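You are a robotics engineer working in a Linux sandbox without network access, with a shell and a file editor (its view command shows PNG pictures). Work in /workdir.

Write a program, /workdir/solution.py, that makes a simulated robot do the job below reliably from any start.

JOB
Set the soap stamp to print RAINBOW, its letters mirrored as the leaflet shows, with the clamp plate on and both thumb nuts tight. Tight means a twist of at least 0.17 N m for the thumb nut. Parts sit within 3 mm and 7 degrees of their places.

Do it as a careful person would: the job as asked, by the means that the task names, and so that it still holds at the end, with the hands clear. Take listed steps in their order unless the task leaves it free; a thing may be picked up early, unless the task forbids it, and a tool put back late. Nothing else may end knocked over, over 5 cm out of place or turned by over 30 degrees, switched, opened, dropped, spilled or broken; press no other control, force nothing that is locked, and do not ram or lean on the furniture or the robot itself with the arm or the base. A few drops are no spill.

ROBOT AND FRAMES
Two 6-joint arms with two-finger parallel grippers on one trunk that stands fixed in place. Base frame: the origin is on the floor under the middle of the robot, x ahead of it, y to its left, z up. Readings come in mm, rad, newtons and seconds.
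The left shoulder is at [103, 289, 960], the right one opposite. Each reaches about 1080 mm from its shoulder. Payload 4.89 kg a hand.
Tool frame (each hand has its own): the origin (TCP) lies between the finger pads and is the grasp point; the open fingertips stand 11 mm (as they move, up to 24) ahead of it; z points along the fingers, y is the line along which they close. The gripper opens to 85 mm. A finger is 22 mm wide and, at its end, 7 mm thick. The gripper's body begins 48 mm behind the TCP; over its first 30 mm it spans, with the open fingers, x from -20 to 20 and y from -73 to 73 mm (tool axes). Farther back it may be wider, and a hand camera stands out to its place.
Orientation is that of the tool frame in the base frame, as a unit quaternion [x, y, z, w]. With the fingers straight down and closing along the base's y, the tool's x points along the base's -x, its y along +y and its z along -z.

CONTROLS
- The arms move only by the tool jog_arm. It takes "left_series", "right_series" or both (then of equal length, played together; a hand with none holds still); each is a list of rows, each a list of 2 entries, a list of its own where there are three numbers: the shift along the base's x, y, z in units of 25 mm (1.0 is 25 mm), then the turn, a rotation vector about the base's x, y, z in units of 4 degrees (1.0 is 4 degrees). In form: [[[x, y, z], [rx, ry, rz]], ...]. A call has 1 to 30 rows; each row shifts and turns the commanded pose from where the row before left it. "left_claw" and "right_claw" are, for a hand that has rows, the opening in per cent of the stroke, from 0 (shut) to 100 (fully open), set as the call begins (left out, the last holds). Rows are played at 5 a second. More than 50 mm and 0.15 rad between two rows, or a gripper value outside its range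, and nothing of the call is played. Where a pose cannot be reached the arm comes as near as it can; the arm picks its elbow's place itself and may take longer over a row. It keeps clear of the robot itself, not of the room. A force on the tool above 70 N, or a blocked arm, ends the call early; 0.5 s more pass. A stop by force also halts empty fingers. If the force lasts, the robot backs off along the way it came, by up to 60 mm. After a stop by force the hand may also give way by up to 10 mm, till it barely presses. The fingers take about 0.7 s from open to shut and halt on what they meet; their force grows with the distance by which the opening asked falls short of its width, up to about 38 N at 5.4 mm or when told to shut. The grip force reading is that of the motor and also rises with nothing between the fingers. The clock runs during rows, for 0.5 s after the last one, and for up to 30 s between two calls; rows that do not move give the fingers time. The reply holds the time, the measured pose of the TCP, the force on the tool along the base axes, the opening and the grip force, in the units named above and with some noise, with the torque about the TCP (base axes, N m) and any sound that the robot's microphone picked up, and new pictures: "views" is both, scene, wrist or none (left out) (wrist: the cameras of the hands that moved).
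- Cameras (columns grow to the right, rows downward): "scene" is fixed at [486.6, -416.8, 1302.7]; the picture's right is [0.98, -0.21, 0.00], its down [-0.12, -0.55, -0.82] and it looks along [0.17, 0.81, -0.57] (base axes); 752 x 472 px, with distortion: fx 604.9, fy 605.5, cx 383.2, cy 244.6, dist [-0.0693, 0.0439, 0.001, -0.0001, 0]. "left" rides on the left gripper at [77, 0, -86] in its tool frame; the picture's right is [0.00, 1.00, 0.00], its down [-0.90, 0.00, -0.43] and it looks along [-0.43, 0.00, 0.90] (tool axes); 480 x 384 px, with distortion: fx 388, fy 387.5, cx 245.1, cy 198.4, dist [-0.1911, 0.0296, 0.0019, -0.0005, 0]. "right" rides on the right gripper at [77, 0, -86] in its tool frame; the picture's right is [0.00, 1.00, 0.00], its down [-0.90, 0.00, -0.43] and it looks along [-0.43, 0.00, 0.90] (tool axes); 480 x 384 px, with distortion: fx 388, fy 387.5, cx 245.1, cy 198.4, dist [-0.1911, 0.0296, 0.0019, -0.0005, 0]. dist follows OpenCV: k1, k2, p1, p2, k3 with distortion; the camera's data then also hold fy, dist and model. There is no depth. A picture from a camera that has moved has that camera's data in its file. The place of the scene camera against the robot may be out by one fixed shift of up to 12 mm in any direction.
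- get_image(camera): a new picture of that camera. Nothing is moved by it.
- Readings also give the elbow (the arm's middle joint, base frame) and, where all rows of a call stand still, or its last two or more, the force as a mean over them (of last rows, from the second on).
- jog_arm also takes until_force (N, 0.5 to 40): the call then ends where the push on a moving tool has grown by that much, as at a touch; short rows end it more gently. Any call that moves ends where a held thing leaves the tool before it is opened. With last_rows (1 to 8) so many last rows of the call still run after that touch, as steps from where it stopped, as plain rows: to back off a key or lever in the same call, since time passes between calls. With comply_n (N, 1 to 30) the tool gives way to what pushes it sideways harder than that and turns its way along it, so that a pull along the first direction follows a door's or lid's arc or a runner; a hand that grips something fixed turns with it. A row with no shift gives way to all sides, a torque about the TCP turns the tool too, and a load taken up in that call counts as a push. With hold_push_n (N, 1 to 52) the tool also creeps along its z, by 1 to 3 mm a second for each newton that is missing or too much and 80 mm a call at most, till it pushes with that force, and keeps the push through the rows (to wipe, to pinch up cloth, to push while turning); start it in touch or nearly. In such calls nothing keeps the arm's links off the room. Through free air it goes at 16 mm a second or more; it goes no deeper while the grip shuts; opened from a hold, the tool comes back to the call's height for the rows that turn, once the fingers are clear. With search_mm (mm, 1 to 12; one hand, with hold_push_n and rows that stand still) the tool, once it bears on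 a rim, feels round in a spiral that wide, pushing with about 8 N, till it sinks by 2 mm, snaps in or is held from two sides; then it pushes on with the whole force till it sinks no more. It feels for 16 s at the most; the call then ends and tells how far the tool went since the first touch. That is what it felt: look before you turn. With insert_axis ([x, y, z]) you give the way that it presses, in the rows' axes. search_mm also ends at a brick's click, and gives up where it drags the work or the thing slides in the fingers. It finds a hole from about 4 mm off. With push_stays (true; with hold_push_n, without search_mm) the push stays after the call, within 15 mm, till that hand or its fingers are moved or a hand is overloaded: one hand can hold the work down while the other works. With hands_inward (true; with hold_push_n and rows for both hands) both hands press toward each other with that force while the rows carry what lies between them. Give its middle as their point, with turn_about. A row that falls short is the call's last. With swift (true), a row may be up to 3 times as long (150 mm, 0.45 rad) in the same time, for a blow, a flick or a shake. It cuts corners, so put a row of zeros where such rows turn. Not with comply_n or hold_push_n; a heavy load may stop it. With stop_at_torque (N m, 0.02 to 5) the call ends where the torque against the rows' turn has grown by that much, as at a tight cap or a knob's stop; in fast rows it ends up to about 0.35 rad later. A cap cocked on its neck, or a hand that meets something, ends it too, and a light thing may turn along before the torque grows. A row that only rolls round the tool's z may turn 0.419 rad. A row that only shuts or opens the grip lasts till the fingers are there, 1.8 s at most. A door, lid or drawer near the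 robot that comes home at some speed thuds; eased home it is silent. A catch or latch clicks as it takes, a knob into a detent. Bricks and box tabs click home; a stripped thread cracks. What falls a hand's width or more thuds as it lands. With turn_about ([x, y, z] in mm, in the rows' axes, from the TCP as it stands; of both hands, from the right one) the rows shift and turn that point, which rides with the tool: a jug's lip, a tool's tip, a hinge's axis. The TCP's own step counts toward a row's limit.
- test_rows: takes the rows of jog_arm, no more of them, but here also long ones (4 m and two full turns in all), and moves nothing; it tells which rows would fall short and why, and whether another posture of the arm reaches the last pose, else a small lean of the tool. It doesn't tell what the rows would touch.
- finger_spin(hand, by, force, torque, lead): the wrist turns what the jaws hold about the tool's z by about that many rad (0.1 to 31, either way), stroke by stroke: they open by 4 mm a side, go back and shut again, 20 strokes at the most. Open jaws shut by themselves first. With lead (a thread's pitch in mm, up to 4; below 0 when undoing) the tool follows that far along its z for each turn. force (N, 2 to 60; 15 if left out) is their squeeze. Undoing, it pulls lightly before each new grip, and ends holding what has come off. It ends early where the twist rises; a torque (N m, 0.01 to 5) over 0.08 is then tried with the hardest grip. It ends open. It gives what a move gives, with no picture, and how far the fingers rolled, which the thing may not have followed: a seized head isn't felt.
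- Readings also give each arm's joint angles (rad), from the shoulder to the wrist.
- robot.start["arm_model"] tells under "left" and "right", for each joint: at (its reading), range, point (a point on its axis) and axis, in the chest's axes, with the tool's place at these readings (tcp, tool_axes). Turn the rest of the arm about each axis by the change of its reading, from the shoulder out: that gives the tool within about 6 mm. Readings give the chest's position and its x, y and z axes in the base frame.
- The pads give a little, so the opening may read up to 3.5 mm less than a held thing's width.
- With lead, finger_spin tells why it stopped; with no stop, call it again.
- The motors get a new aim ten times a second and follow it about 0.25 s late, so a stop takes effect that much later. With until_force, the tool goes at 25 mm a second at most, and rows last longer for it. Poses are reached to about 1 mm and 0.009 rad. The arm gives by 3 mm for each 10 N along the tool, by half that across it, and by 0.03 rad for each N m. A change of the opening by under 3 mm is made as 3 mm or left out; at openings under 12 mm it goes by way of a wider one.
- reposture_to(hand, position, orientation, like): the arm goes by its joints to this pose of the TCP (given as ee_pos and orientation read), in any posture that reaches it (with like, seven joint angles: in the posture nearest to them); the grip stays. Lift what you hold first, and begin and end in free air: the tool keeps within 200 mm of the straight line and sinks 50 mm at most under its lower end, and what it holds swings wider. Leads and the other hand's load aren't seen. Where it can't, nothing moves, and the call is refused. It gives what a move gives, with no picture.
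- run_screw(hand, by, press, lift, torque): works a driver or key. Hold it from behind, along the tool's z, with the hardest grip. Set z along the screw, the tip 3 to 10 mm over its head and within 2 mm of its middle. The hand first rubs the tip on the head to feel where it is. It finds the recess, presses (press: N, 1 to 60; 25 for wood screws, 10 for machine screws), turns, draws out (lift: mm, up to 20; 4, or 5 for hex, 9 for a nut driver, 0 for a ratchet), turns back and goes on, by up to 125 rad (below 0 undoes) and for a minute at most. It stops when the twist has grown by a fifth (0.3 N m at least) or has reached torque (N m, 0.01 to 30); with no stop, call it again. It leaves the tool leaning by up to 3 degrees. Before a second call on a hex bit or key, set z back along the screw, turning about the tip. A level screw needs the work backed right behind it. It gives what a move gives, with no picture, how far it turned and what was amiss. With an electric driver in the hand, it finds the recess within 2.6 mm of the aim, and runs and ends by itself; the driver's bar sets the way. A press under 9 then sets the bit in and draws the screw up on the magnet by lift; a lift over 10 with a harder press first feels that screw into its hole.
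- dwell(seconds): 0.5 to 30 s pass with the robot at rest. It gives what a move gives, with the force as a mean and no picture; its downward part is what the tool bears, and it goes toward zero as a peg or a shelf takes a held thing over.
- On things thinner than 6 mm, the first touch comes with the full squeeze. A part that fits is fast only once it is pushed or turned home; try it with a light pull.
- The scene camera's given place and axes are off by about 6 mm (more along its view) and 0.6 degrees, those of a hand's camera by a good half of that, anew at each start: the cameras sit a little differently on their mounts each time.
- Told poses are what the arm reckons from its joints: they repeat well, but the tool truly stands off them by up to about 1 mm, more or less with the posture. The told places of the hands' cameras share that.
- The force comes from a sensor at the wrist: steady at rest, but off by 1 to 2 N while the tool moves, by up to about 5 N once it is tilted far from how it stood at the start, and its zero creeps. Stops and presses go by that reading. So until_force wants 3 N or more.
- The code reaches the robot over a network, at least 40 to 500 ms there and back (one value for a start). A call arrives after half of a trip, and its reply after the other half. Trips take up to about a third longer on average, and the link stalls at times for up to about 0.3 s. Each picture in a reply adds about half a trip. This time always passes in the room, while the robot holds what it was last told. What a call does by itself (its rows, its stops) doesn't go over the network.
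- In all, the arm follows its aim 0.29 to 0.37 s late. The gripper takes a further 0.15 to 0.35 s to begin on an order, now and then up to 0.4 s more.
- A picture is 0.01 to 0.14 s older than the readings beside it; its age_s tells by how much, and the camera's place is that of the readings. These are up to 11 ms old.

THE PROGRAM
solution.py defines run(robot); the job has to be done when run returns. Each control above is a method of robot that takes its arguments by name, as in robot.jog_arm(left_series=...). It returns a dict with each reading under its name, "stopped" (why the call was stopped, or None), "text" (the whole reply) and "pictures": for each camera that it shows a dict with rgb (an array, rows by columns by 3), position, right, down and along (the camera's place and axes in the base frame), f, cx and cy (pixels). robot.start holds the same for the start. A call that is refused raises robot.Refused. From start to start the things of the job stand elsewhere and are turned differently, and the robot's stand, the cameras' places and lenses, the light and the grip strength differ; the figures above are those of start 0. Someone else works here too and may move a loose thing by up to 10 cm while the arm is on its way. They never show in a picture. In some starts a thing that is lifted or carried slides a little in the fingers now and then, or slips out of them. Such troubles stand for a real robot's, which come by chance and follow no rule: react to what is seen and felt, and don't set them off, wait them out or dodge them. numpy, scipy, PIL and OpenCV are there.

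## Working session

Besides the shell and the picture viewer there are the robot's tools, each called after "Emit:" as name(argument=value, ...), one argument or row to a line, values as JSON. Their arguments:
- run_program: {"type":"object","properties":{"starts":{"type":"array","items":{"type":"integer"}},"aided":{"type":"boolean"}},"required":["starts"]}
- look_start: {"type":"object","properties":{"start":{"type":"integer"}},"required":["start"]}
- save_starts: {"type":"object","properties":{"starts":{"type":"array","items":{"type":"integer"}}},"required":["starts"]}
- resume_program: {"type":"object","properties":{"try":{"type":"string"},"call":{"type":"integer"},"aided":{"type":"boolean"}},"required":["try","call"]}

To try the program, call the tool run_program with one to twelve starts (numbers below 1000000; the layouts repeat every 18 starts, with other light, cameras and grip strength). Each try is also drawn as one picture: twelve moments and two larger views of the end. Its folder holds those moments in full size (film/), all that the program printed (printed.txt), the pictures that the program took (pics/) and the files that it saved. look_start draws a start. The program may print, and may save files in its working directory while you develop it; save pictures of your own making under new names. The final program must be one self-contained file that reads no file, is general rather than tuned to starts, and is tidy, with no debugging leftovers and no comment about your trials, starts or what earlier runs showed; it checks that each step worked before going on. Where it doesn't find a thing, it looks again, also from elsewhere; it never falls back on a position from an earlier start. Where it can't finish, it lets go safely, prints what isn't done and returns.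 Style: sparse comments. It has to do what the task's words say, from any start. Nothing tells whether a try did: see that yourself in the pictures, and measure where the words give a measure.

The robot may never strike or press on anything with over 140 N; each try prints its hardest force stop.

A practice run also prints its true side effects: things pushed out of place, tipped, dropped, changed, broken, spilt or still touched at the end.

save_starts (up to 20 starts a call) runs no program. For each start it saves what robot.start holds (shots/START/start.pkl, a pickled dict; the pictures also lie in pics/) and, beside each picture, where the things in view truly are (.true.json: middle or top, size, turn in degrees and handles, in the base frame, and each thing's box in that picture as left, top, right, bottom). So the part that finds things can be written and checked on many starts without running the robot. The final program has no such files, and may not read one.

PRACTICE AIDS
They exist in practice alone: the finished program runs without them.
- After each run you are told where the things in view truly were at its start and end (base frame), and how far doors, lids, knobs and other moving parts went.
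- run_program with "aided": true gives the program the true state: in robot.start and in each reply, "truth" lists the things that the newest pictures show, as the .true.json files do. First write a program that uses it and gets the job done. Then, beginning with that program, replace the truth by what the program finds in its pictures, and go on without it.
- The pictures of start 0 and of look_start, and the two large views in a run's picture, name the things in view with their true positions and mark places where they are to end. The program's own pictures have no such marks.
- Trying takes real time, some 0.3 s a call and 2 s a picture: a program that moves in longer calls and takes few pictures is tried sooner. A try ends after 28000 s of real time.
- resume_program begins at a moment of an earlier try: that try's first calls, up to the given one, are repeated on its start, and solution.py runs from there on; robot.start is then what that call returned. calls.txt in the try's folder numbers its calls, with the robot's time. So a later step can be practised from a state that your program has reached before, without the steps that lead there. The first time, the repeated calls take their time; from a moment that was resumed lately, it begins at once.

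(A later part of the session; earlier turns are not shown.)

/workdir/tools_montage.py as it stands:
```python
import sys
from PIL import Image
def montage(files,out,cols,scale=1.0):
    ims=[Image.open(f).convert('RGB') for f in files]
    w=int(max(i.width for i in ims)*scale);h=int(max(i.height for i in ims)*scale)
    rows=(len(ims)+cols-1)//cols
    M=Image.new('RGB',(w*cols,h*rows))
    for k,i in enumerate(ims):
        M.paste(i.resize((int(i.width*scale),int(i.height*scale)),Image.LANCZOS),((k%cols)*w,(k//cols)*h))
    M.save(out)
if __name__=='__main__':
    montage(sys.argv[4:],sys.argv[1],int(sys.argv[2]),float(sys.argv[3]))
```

View /workdir/view/s0.png

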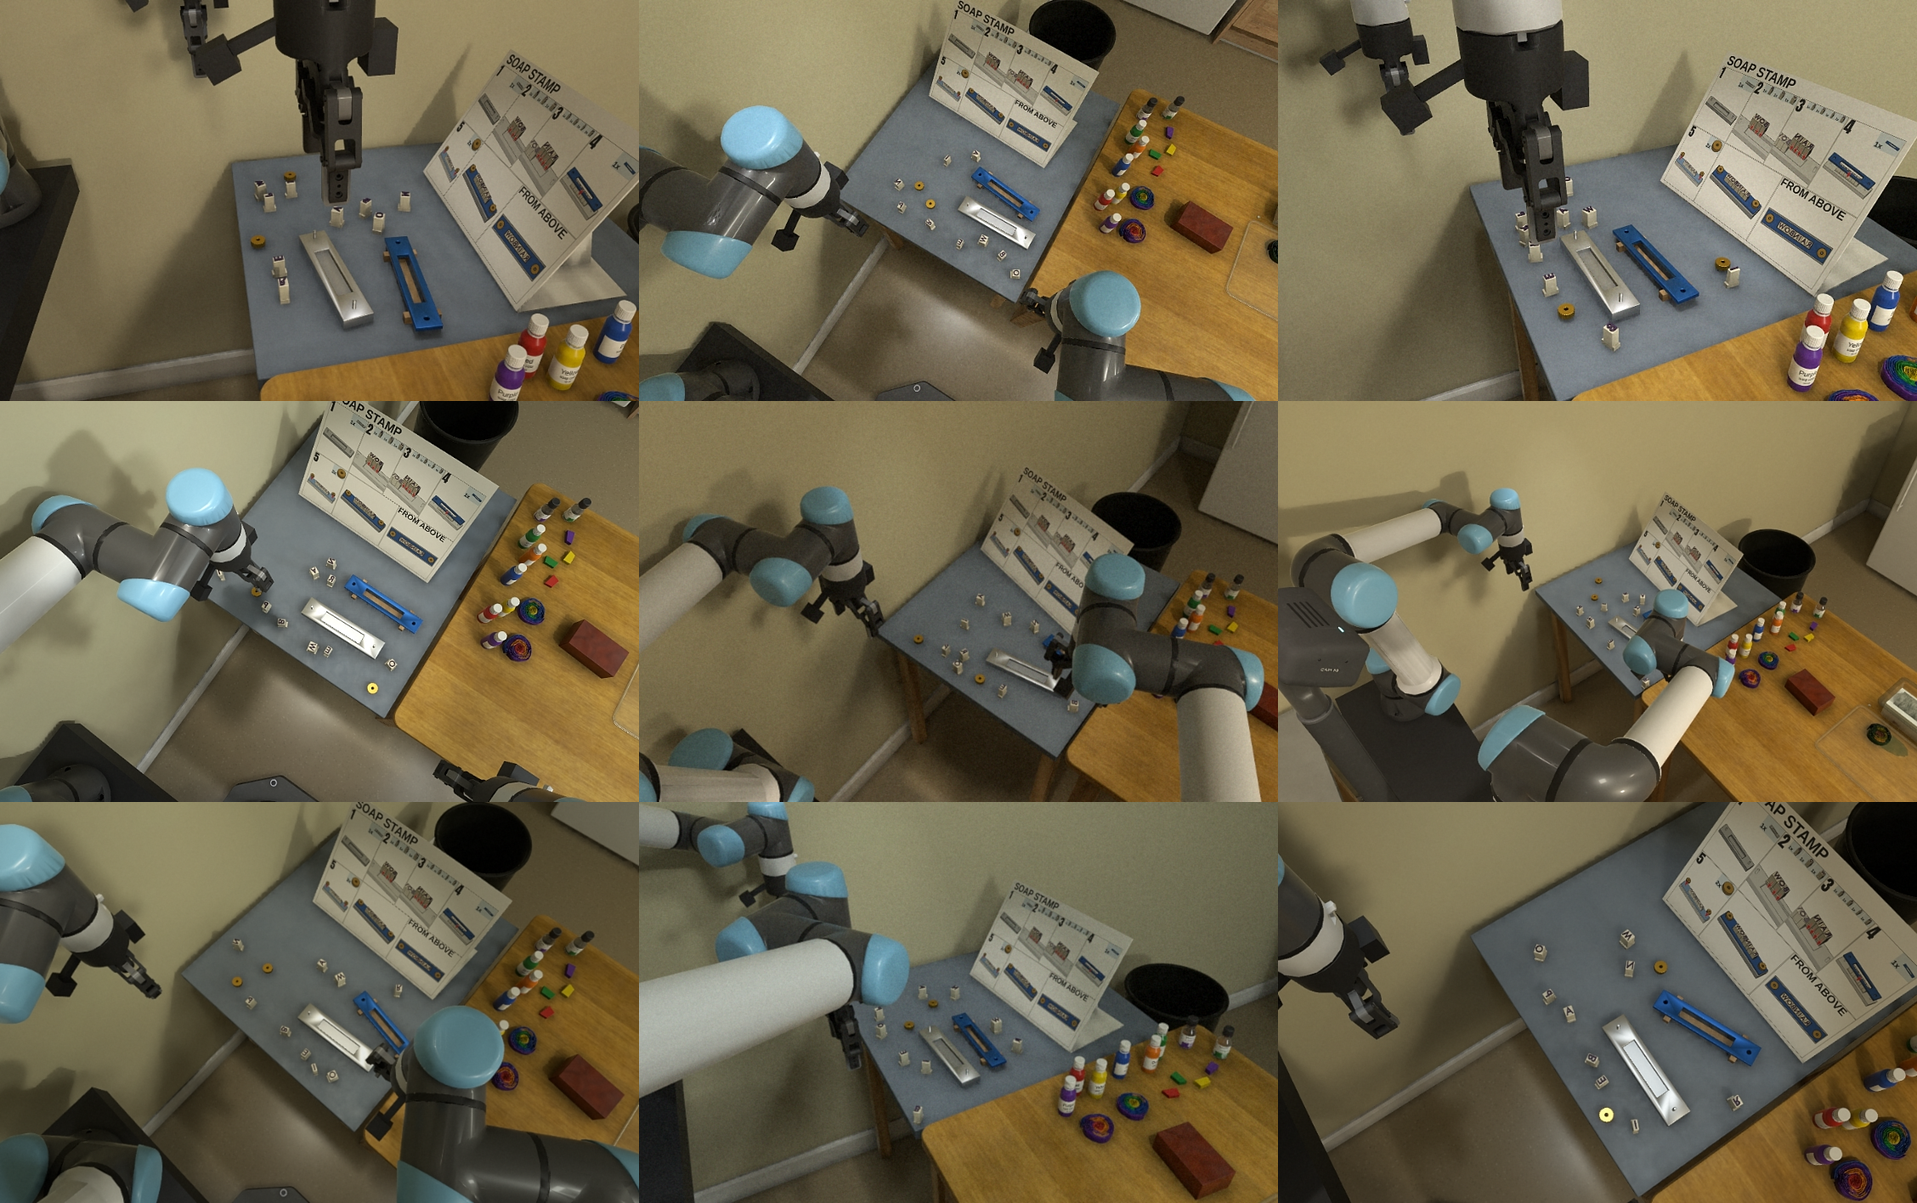

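View /workdir/view/s1.png

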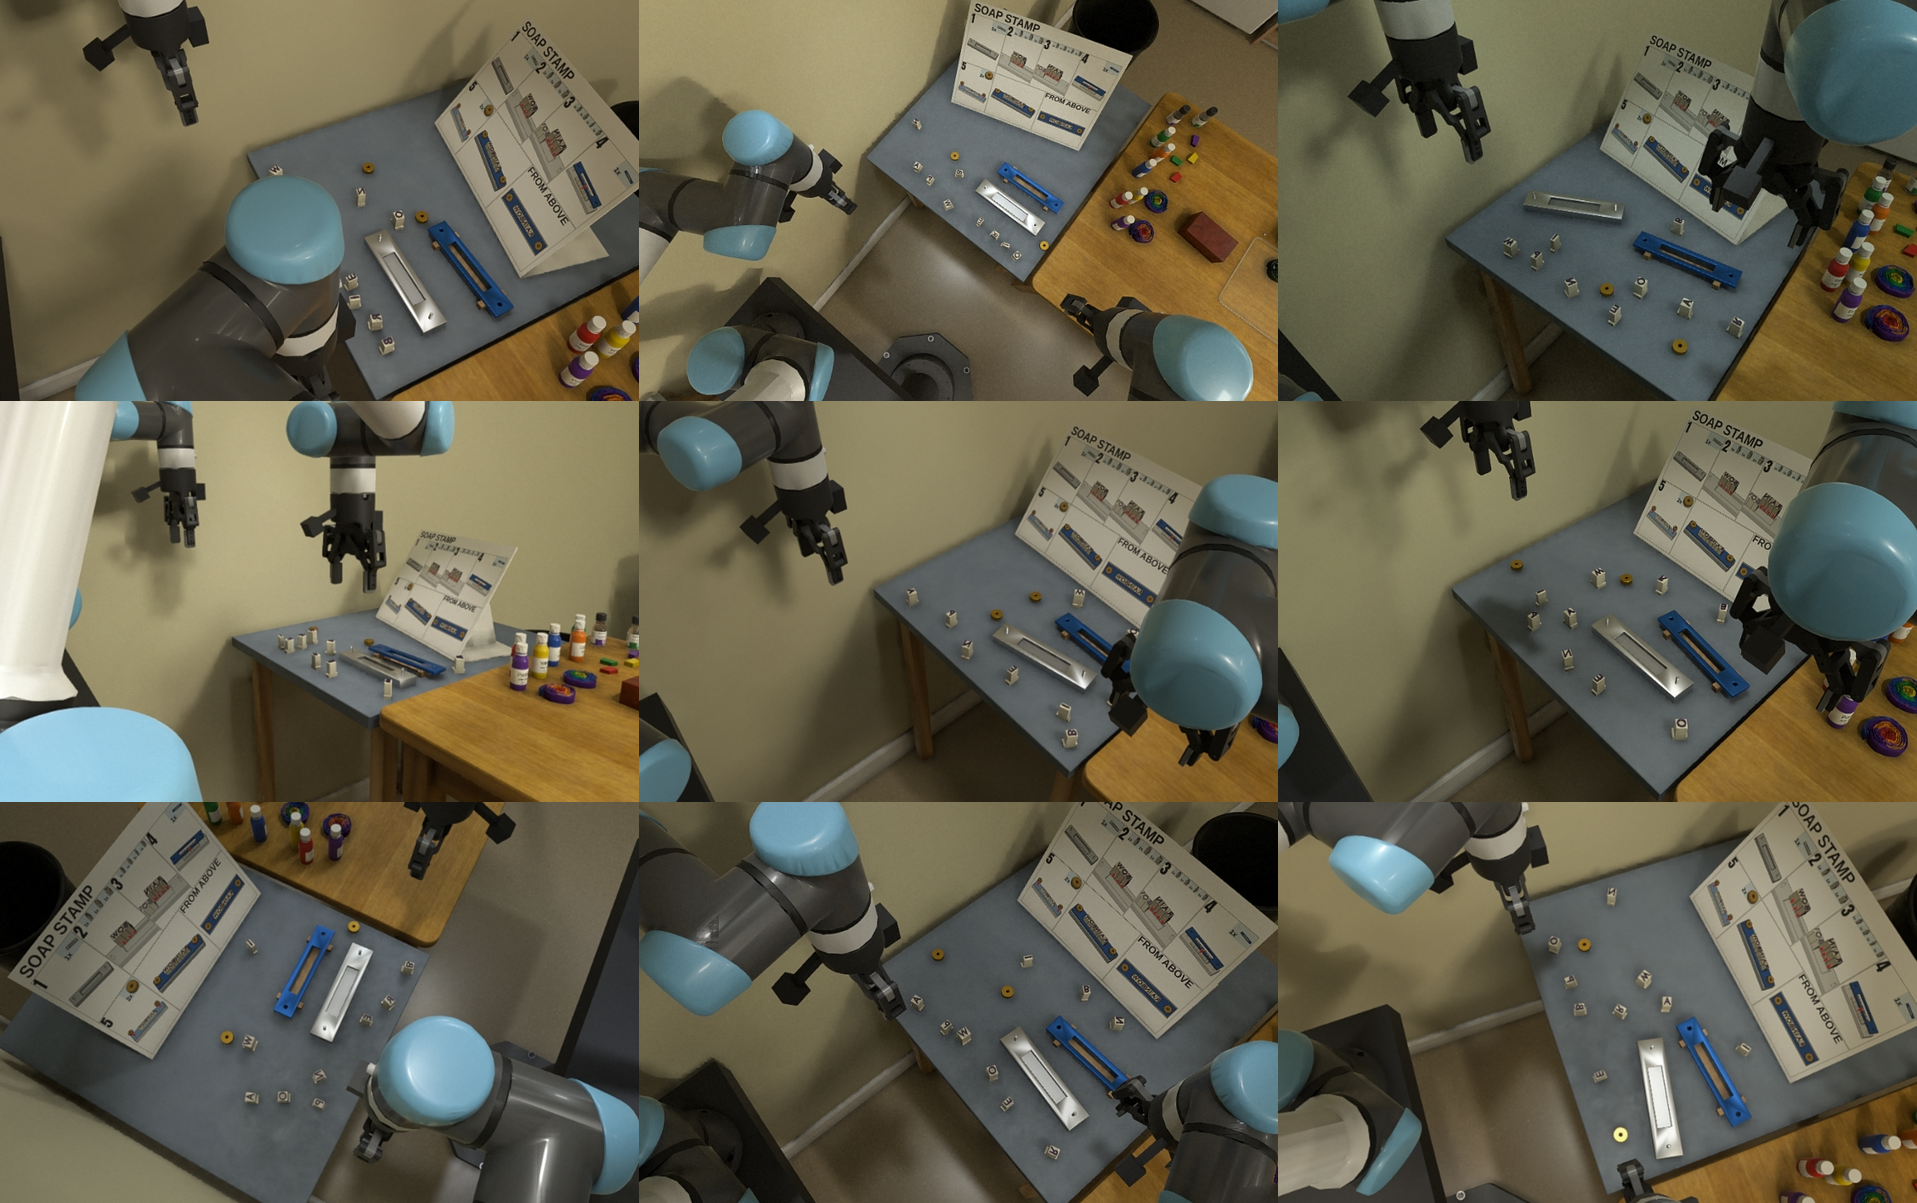

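```bash
cd /workdir; mkdir -p dev; cat > dev/base.py <<'E'
import numpy as np, cv2, json, pickle
from scipy.spatial.transform import Rotation as Rot

DOWN = np.diag([-1.0, 1.0, -1.0])
def rz(a): return Rot.from_euler('z', a, degrees=True).as_matrix()
def ry(a): return Rot.from_euler('y', a, degrees=True).as_matrix()
def rx(a): return Rot.from_euler('x', a, degrees=True).as_matrix()

class Arm:
    def __init__(s, robot, side):
        s.robot, s.side = robot, side
        s.last = robot.start
        s.sync()
    def sync(s):
        s.p, s.R = s.pos(), s.rot()
    def pos(s): return np.array(s.last[s.side+'_ee_pos'], float)
    def rot(s): return Rot.from_quat(s.last[s.side+'_orientation']).as_matrix()
    def force(s): return np.array(s.last[s.side+'_contact_force'], float)
    def rows(s, p, R, step=30, turn=7.5, n=None):
        d = np.asarray(p, float) - s.p
        r = np.degrees(Rot.from_matrix(R @ s.R.T).as_rotvec())
        n = n or max(1, int(np.ceil(max(np.linalg.norm(d)/step, np.linalg.norm(r)/turn))))
        return [[(d/n/25).tolist(), (r/n/4).tolist()]]*n
    def jog(s, rows, claw=None, **kw):
        a = {s.side+'_series': rows}
        if claw is not None: a[s.side+'_claw'] = float(claw)/85*100
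        s.last = s.robot.jog_arm(**a, **kw)
        return s.last
    def go(s, p, R=None, claw=None, step=30, turn=7.5, hold=0, **kw):
        R = s.R if R is None else R
        rows = s.rows(p, R, step, turn) + [[[0,0,0],[0,0,0]]]*hold
        while rows:
            k = kw if len(rows) <= 30 else {a:b for a,b in kw.items() if a!='views'}
            r = s.jog(rows[:30], claw, **k); rows = rows[30:]
            if r['stopped']: 
                print('STOP', r['stopped']); s.sync(); return r
        s.p, s.R = np.array(p, float), R
        return r
    def show(s, tag=''):
        l = s.last; k = s.side
        print(tag, 't', l['time_s'], 'cmd', np.round(s.p,1), 'pos', l[k+'_ee_pos'], 'rerr', np.round(np.degrees(Rot.from_matrix(s.rot()@s.R.T).as_rotvec()),2), 'F', l[k+'_contact_force'], 'T', l[k+'_torque'], 'w', l[k+'_grip_width'], 'gf', l[k+'_gripper_force'], 'q', l[k+'_joint angles'], 'stop', l['stopped'])

def look_pose(target, dist, yaw=0, tilt=25.5):
    """tool pose with the camera axis through target; tilt = axis angle from vertical"""
    R = rz(yaw) @ ry(-(tilt-25.5)) @ DOWN
    ax = R @ np.array([-0.431, 0, 0.902])
    cam = np.array(target, float) - dist*ax
    return cam - R @ np.array([77, 0, -86.]), R
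E
cat > dev/e1.py <<'E'
def run(robot):
    L = Arm(robot, 'left'); Rr = Arm(robot, 'right')
    print(robot.start.get('truth'))
    Rr.go([450,-330,1080]); Rr.show('park')
    for tgt, d, yaw, tilt in [([900,280,870],420,0,60),([900,380,900],230,0,60),([900,280,900],230,0,60),([900,180,900],230,0,60),([880,380,810],230,0,60),([880,250,810],230,0,60),([880,150,810],230,0,60),
        ([650,250,760],450,0,5),([619,178,760],260,0,5),([619,178,760],210,0,25.5),([735,136,760],260,0,5),([735,136,760],210,0,25.5),([536,153,770],190,0,25.5),([536,153,770],190,0,5),([511,291,750],190,0,25.5),([531,442,770],190,0,25.5),([720,320,770],190,0,25.5)]:
        p,R = look_pose(tgt,d,yaw,tilt)
        r = L.go(p,R,hold=2,views='wrist'); L.show(str(tgt))
    print(r['text'])
    print(r.get('truth'))
E
cat dev/base.py dev/e1.py > solution.py
```

```text
(no output)
```

Emit:
run_program(
  starts=[0],
  aided=true,
)

```text
start 0: the program ran to its end; ended at 41 s after 18 calls; force stops 0; side effects: none; picture: runs/003_start0/film.png
truly, at the start (base frame, mm): stamp holder middle [619.0, 178.0, 758.0], turned -82.0 degrees; w letter block middle [531.0, 442.0, 758.0], turned 104.0 degrees; o letter block middle [729.0, 290.0, 758.0], turned -32.0 degrees; b letter block middle [719.0, 341.0, 758.0], turned -55.0 degrees; n letter block middle [798.0, 347.0, 758.0], turned 70.0 degrees; i letter block middle [591.0, 434.0, 758.0], turned -86.0 degrees; a letter block middle [660.0, 324.0, 758.0], turned 57.0 degrees; r letter block middle [536.0, 153.0, 758.0], turned 180.0 degrees; clamp plate middle [735.0, 136.0, 758.0], turned -95.0 degrees; thumb nut middle [511.0, 291.0, 747.0], turned -178.0 degrees; thumb nut middle [599.0, 498.0, 747.0], turned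 111.0 degrees; p letter block middle [543.0, 396.0, 758.0], turned -87.0 degrees; lid middle [767.0, -100.0, 845.0], turned -20.0 degrees; lid middle [818.0, -62.0, 845.0], turned -40.0 degrees; e letter block middle [536.0, 208.0, 758.0], turned -88.0 degrees; purple dye bottle middle [767.0, -100.0, 805.0], turned -20.0 degrees
truly, at the end (base frame, mm): stamp holder middle [619.0, 178.0, 758.0], turned -82.0 degrees; o letter block middle [729.0, 290.0, 758.0], turned -32.0 degrees; b letter block middle [719.0, 341.0, 758.0], turned -55.0 degrees; n letter block middle [798.0, 347.0, 758.0], turned 70.0 degrees; i letter block middle [591.0, 434.0, 758.0], turned -86.0 degrees; a letter block middle [660.0, 324.0, 758.0], turned 57.0 degrees; r letter block middle [536.0, 153.0, 758.0], turned 180.0 degrees; clamp plate middle [735.0, 136.0, 758.0], turned -95.0 degrees; thumb nut middle [599.0, 498.0, 747.0], turned 111.0 degrees; p letter block middle [543.0, 396.0, 758.0], turned -87.0 degrees; plate rest middle [735.0, 136.0, 747.0], turned -95.0 degrees; e letter block middle [536.0, 208.0, 758.0], turned -88.0 degrees; leaflet middle [974.0, 255.0, 873.0], turned -91.0 degrees; lid middle [818.0, -62.0, 845.0], turned -40.0 degrees; red dye bottle middle [818.0, -62.0, 805.0], turned -40.0 degrees; lid middle [767.0, -100.0, 845.0], turned -20.0 degrees
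.693, 1.569, -0.113]
right_elbow: [-51.1, -400.1, 1370.1]
left joints allow a turn about the tool's z of: [2.967, -2.967]
chest position: [0.0, 0.0, 960.0]
chest axes: [[1.0, -0.0001, 0.0], [0.0001, 1.0, 0.0], [0.0, 0.0, 1.0]]
[{'name': 'stamp holder', 'centre': [619.0, 178.0, 758.0], 'size': [212.0, 48.0, 37.0], 'yaw': -82.0, 'tilt': 0, 'foot_top_z': [740.0, 777.0]}, {'name': 'w letter block', 'centre': [531.0, 442.0, 758.0], 'size': [21.0, 24.0, 36.0], 'yaw': 104.0, 'tilt': 0, 'foot_top_z': [740.0, 776.0]}, {'name': 'o letter block', 'centre': [729.0, 290.0, 758.0], 'size': [17.0, 24.0, 36.0], 'yaw': -32.0, 'tilt': 0, 'foot_top_z': [740.0, 776.0]}, {'name': 'b letter block', 'centre': [719.0, 341.0, 758.0], 'size': [14.0, 24.0, 36.0], 'yaw': -55.0, 'tilt': 0, 'foot_top_z': [740.0, 776.0]}, {'name': 'n letter block', 'centre': [798.0, 347.0, 758.0], 'size': [15.0, 24.0, 36.0], 'yaw': 70.0, 'tilt': 0, 'foot_top_z': [740.0, 776.0]}, {'name': 'i letter block', 'centre': [591.0, 434.0, 758.0], 'size': [10.0, 24.0, 36.0], 'yaw': -86.0, 'tilt': 0, 'foot_top_z': [740.0, 776.0]}, {'name': 'a letter block', 'centre': [660.0, 324.0, 758.0], 'size': [16.0, 24.0, 36.0], 'yaw': 57.0, 'tilt': 0, 'foot_top_z': [740.0, 776.0]}, {'name': 'r letter block', 'centre': [536.0, 153.0, 758.0], 'size': [14.0, 24.0, 36.0], 'yaw': 180.0, 'tilt': 0, 'foot_top_z': [740.0, 776.0]}, {'name': 'clamp plate', 'centre': [735.0, 136.0, 758.0], 'size': [208.0, 40.0, 8.0], 'yaw': -95.0, 'tilt': 0, 'foot_top_z': [754.0, 762.0]}, {'name': 'thumb nut', 'centre': [511.0, 291.0, 747.0], 'size': [25.0, 25.0, 14.0], 'yaw': -178.0, 'tilt': 0, 'foot_top_z': [740.0, 754.0]}, {'name': 'thumb nut', 'centre': [599.0, 498.0, 747.0], 'size': [25.0, 25.0, 14.0], 'yaw': 111.0, 'tilt': 0, 'foot_top_z': [740.0, 754.0]}, {'name':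 'p letter block', 'centre': [543.0, 396.0, 758.0], 'size': [13.0, 24.0, 36.0], 'yaw': -87.0, 'tilt': 0, 'foot_top_z': [740.0, 776.0]}, {'name': 'plate rest', 'centre': [735.0, 136.0, 747.0], 'size': [152.0, 56.0, 14.0], 'yaw': -95.0, 'tilt': 0, 'foot_top_z': [740.0, 754.0]}, {'name': 'e letter block', 'centre': [536.0, 208.0, 758.0], 'size': [12.0, 24.0, 36.0], 'yaw': -88.0, 'tilt': 0, 'foot_top_z': [740.0, 776.0]}, {'name': 'leaflet', 'centre': [974.0, 255.0, 873.0], 'size': [420.0, 193.0, 265.0], 'yaw': -91.0, 'tilt': 0, 'foot_top_z': [740.0, 1005.0]}, {'name': 'lid', 'centre': [818.0, -62.0, 845.0], 'size': [21.0, 21.0, 16.0], 'yaw': -40.0, 'tilt': 0, 'foot_top_z': [837.0, 853.0]}]
```

```bash
cd /workdir; ls runs/003_start0 runs/003_start0/pics; head -c 7000 runs/003_start0/printed.txt | tail -c 5500; cat runs/003_start0/calls.txt | head -5; python3 tools_montage.py view/a.png 3 1.35 $(ls runs/003_start0/pics/*left.png | sed -n 1,9p)
```

```text
runs/003_start0:
calls.txt
film
film.png
pics
printed.txt
solution.py

runs/003_start0/pics:
000_left.json
000_left.png
000_right.json
000_right.png
000_scene.json
000_scene.png
002_left.json
002_left.png
004_left.json
004_left.png
005_left.json
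005_left.png
006_left.json
006_left.png
008_left.json
008_left.png
009_left.json
009_left.png
010_left.json
010_left.png
012_left.json
012_left.png
013_left.json
013_left.png
015_left.json
015_left.png
016_left.json
016_left.png
017_left.json
017_left.png
019_left.json
019_left.png
020_left.json
020_left.png
021_left.json
021_left.png
023_left.json
023_left.png
024_left.json
024_left.png
 25.0, 14.0], 'yaw': 111.0, 'tilt': 0, 'foot_top_z': [740.0, 754.0]}, {'name': 'p letter block', 'centre': [543.0, 396.0, 758.0], 'size': [13.0, 24.0, 36.0], 'yaw': -87.0, 'tilt': 0, 'foot_top_z': [740.0, 776.0]}, {'name': 'lid', 'centre': [767.0, -100.0, 845.0], 'size': [21.0, 21.0, 16.0], 'yaw': -20.0, 'tilt': 0, 'foot_top_z': [837.0, 853.0]}, {'name': 'lid', 'centre': [818.0, -62.0, 845.0], 'size': [21.0, 21.0, 16.0], 'yaw': -40.0, 'tilt': 0, 'foot_top_z': [837.0, 853.0]}, {'name': 'e letter block', 'centre': [536.0, 208.0, 758.0], 'size': [12.0, 24.0, 36.0], 'yaw': -88.0, 'tilt': 0, 'foot_top_z': [740.0, 776.0]}, {'name': 'purple dye bottle', 'centre': [767.0, -100.0, 805.0], 'size': [31.0, 31.0, 90.0], 'yaw': -20.0, 'tilt': 0, 'foot_top_z': [760.0, 850.0]}]
park t 2.9 cmd [ 450. -330. 1080.] pos [449.5, -330.2, 1080.3] rerr [ 0.23 -0.11 -0.  ] F [0.2, 0.5, 0.3] T [-0.08, 0.04, 0.0] w 85.0 gf 0.1 q [-0.119, -0.271, 0.0, 1.962, 1.693, 1.566, -0.117] stop None
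[900, 280, 870] t 5.5 cmd [ 648.4  280.  1052.4] pos [648.1, 279.6, 1052.3] rerr [ 0.21  0.06 -0.29] F [0.8, 1.0, -0.5] T [-0.12, 0.07, -0.07] w 85.0 gf 0.1 q [0.014, 0.065, 0.0, 2.009, 2.674, 1.578, 0.007] stop None
[900, 380, 900] t 8.0 cmd [813.  380.  987.6] pos [813.0, 380.4, 986.9] rerr [ 0.21  0.06 -0.29] F [1.4, 0.5, -0.1] T [-0.05, 0.14, -0.04] w 85.0 gf 0.1 q [-0.155, 0.461, 0.0, 1.677, 2.733, 1.484, -0.133] stop None
[900, 280, 900] t 9.9 cmd [813.  280.  987.6] pos [812.7, 280.0, 987.7] rerr [ 0.21 -0.05 -0.29] F [1.3, 1.2, -0.5] T [-0.13, 0.1, -0.09] w 85.0 gf 0.0 q [0.009, 0.49, 0.0, 1.63, 2.721, 1.576, 0.002] stop None
[900, 180, 900] t 11.8 cmd [813.  180.  987.6] pos [812.4, 180.4, 987.0] rerr [ 0.21 -0.05 -0.29] F [1.0, 0.7, -0.3] T [-0.07, 0.09, -0.05] w 85.0 gf 0.0 q [0.168, 0.55, 0.0, 1.532, 2.677, 1.665, 0.133] stop None
[880, 380, 810] t 14.5 cmd [793.  380.  897.6] pos [792.7, 380.4, 897.5] rerr [ 0.21 -0.05 -0.29] F [1.5, 0.4, -0.6] T [-0.05, 0.11, -0.03] w 85.0 gf 0.0 q [-0.161, 0.557, 0.0, 1.808, 2.962, 1.48, -0.138] stop None
[880, 250, 810] t 16.6 cmd [793.  250.  897.6] pos [793.2, 250.4, 897.4] rerr [ 0.21 -0.05 -0.29] F [1.1, 1.0, -0.1] T [-0.11, 0.13, -0.08] w 85.0 gf 0.1 q [0.059, 0.597, 0.0, 1.735, 2.934, 1.604, 0.044] stop None
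[880, 150, 810] t 18.4 cmd [793.  150.  897.6] pos [792.4, 149.6, 897.5] rerr [ 0.21 -0.05 -0.29] F [1.2, 0.8, -0.1] T [-0.1, 0.15, -0.06] w 85.0 gf 0.1 q [0.22, 0.656, 0.0, 1.623, 2.871, 1.695, 0.176] stop None
[650, 250, 760] t 21.3 cmd [ 652.5  250.  1100.6] pos [652.2, 250.1, 1101.1] rerr [0.04 0.01 0.23] F [-0.7, -0.2, 1.1] T [0.03, -0.14, -0.02] w 85.0 gf 0.1 q [0.052, 0.49, 0.0, 1.009, 1.141, 1.552, 0.052] stop None
[619, 178, 760] t 23.8 cmd [638.2 178.  911.4] pos [638.3, 177.6, 912.4] rerr [0.02 0.01 0.11] F [-0.7, 0.2, 1.5] T [-0.01, -0.15, 0.02] w 85.0 gf 0.1 q [0.159, 0.581, 0.0, 1.358, 1.587, 1.515, 0.152] stop None
[619, 178, 760] t 25.5 cmd [605.5 178.  863.4] pos [605.8, 177.8, 864.1] rerr [-0.11  0.11  0.23] F [0.2, 0.4, 0.3] T [-0.06, 0.02, 0.01] w 85.0 gf 0.0 q [0.19, 0.421, 0.0, 1.815, 2.234, 1.569, 0.194] stop None
[735, 136, 760] t 27.8 cmd [754.2 136.  911.4] pos [754.5, 136.0, 911.6] rerr [-0.23  0.23  0.04] F [-0.3, 0.8, 1.2] T [-0.11, -0.1, 0.04] w 85.0 gf 0.1 q [0.187, 0.913, 0.0, 0.778, 1.335, 1.501, 0.175] stop None
[735, 136, 760] t 29.5 cmd [721.5 136.  863.4] pos [721.5, 135.6, 864.0] rerr [0.11 0.23 0.11] F [0.4, 0.2, 0.7] T [-0.02, 0.06, 0.02] w 85.0 gf 0.1 q [0.218, 0.67, 0.0, 1.398, 2.065, 1.571, 0.22] stop None
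[536, 153, 770] t 32.0 cmd [531.1 153.  855.4] pos [531.2, 152.9, 856.4] rerr [0.11 0.23 0.11] F [0.4, 0.5, 0.5] T [-0.07, 0.06, 0.0] w 85.0 gf 0.1 q [0.265, 0.326, 0.0, 1.984, 2.306, 1.571, 0.267] stop None
[536, 153, 770] t 33.6 cmd [561.3 153.  851.7] pos [561.6, 153.1, 852.9] rerr [-0.23  0.01  0.04] F [-0.3, 0.7, 1.0] T [-0.08, -0.07, 0.04] w 85.0 gf 0.0 q [0.216, 0.513, 0.0, 1.642, 1.806, 1.491, 0.201] stop None
[511, 291, 750] t 35.7 cmd [506.1 291.  835.4] pos [506.6, 290.6, 835.8] rerr [0.   0.23 0.  ] F [-0.1, -0.2, 0.6] T [0.03, -0.01, 0.0] w 85.0 gf 0.1 q [-0.01, 0.213, 0.0, 2.217, 2.428, 1.571, -0.01] stop None
[531, 442, 770] t 38.0 cmd [526.1 442.  855.4] pos [526.1, 441.8, 856.1] rerr [ 0.    0.23 -0.11] F [-0.3, 0.0, 0.0] T [-0.01, -0.05, 0.0] w 85.0 gf 0.0 q [-0.337, 0.175, 0.0, 2.192, 2.365, 1.573, -0.337] stop None
[720, 320, 770] t 40.7 cmd [715.1 320.  855.4] pos [715.0, 320.1, 856.2] rerr [ 0.11  0.23 -0.11] F [-0.6, 0.2, 0.7] T [-0.04, -0.08, 0.0] w 85.0 gf 0.1 q [-0.052, 0.56, 0.0, 1.609, 2.168, 1.573, -0.052] stop None
time_s: 40.7
left_ee_pos: [715.0, 320.1, 856.2]
left_orientation: [0.001, 1.0, 0.001, -0.002]
left_contact_force: [-0.6, 0.2, 0.7]
left_mean force: [-0.08, 0.11, 0.34]
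left_torque: [-0.04, -0.08, 0.0]
left_grip_width: 85.0
left_gripper_force: 0.1
left_joint angles: [-0.052, 0.56, 0.0, 1.609, 2.168, 1.573, -0.052]
left_elbow: [286.1, 425.0, 1320.0]
right_ee_pos: [450.1, -329.5, 1080.3]
right_orientation: [0.0, 1.0, 0.001, 0.001]
right_contact_force: [0.3, 0.0, 0.0]
right_mean force: [0.14, 0.12, 0.02]
right_torque: [0.0, 0.05, 0.01]
right_grip_width: 85.0
right_gripper_force: 0.0
right_joint angles: [-0.113, -0.267, 0.0, 1.96, 1.693, 1.569, -0.113]
right_elbow: [-51.1, -400.1, 1370.1]
left joints allow a turn about the tool's z of: [2.967, -2.967]
chest position: [0.0, 0.0, 960.0]
chest axes: [[1.0, -0.0001, 0.0], [0.0001, 1.0, 0.0], [0.0, 0.0, 1.0]]
[{'name': 'stamp holder', 'centre': [619.0, 1781 2.9 s jog_arm
2 5.5 s jog_arm
3 8.0 s jog_arm
4 9.9 s jog_arm
5 11.8 s jog_arm
```

View /workdir/view/a.png

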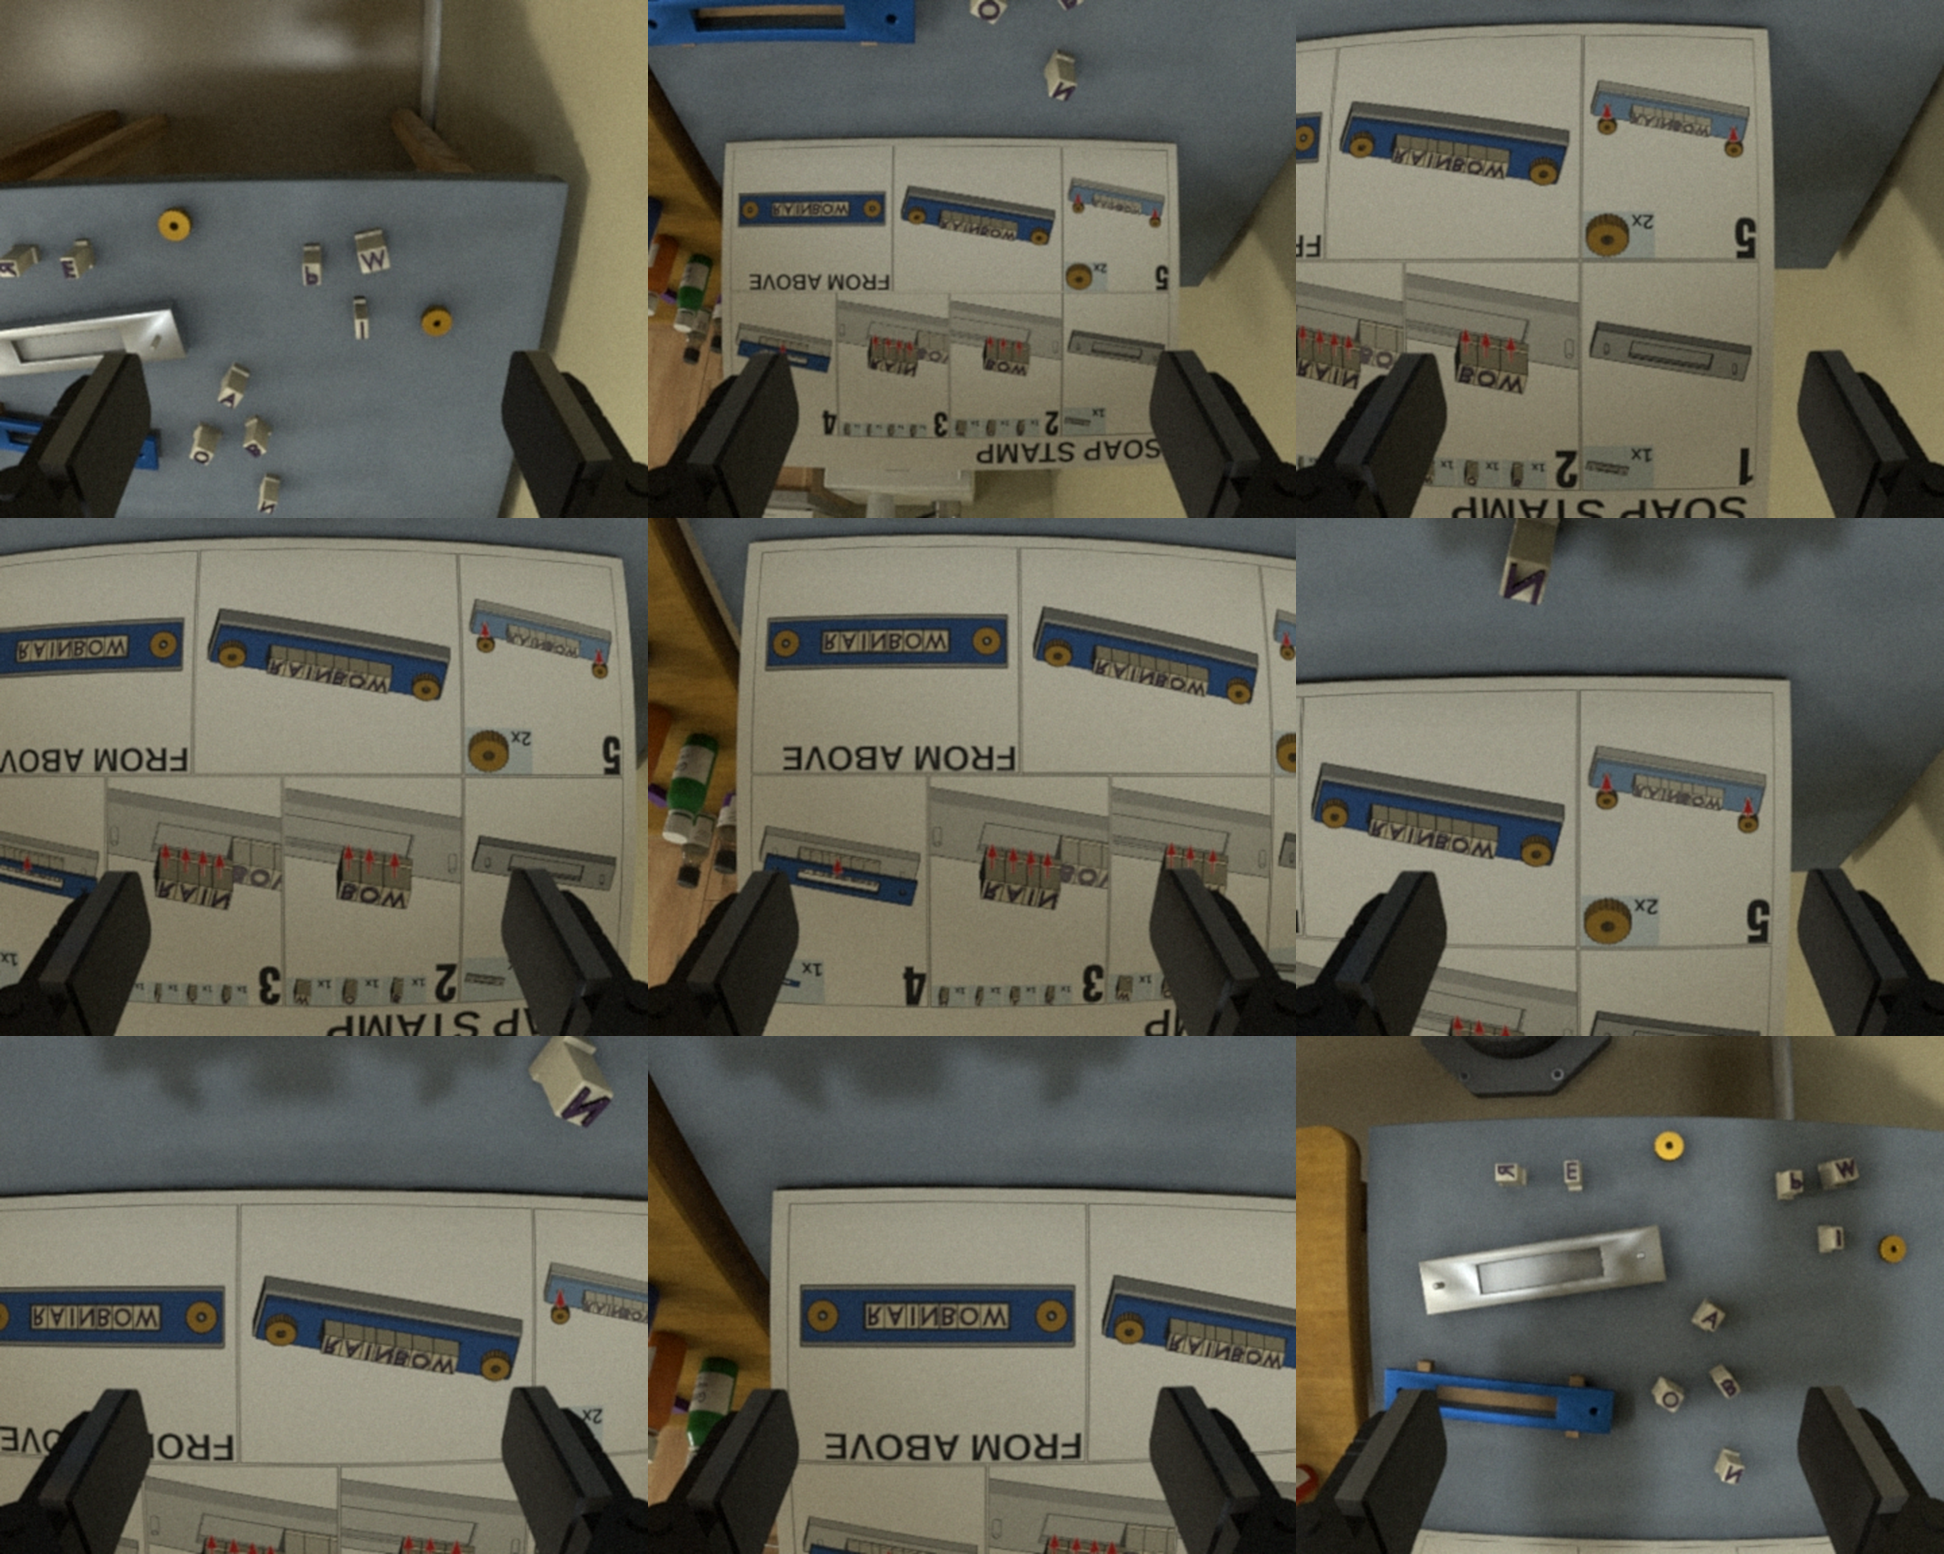

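```bash
cd /workdir; python3 tools_montage.py view/a.png 2 2 $(ls runs/003_start0/pics/*left.png | sed -n 10,13p);  python3 tools_montage.py view/b.png 2 2 $(ls runs/003_start0/pics/*left.png | sed -n '14,15p;17,18p'); python3 -c "
from PIL import Image
a=Image.open('runs/003_start0/pics/005_left.png').rotate(180).resize((1440,1152),Image.LANCZOS);a.save('view/c.png')"
```

```text
(no output)
```

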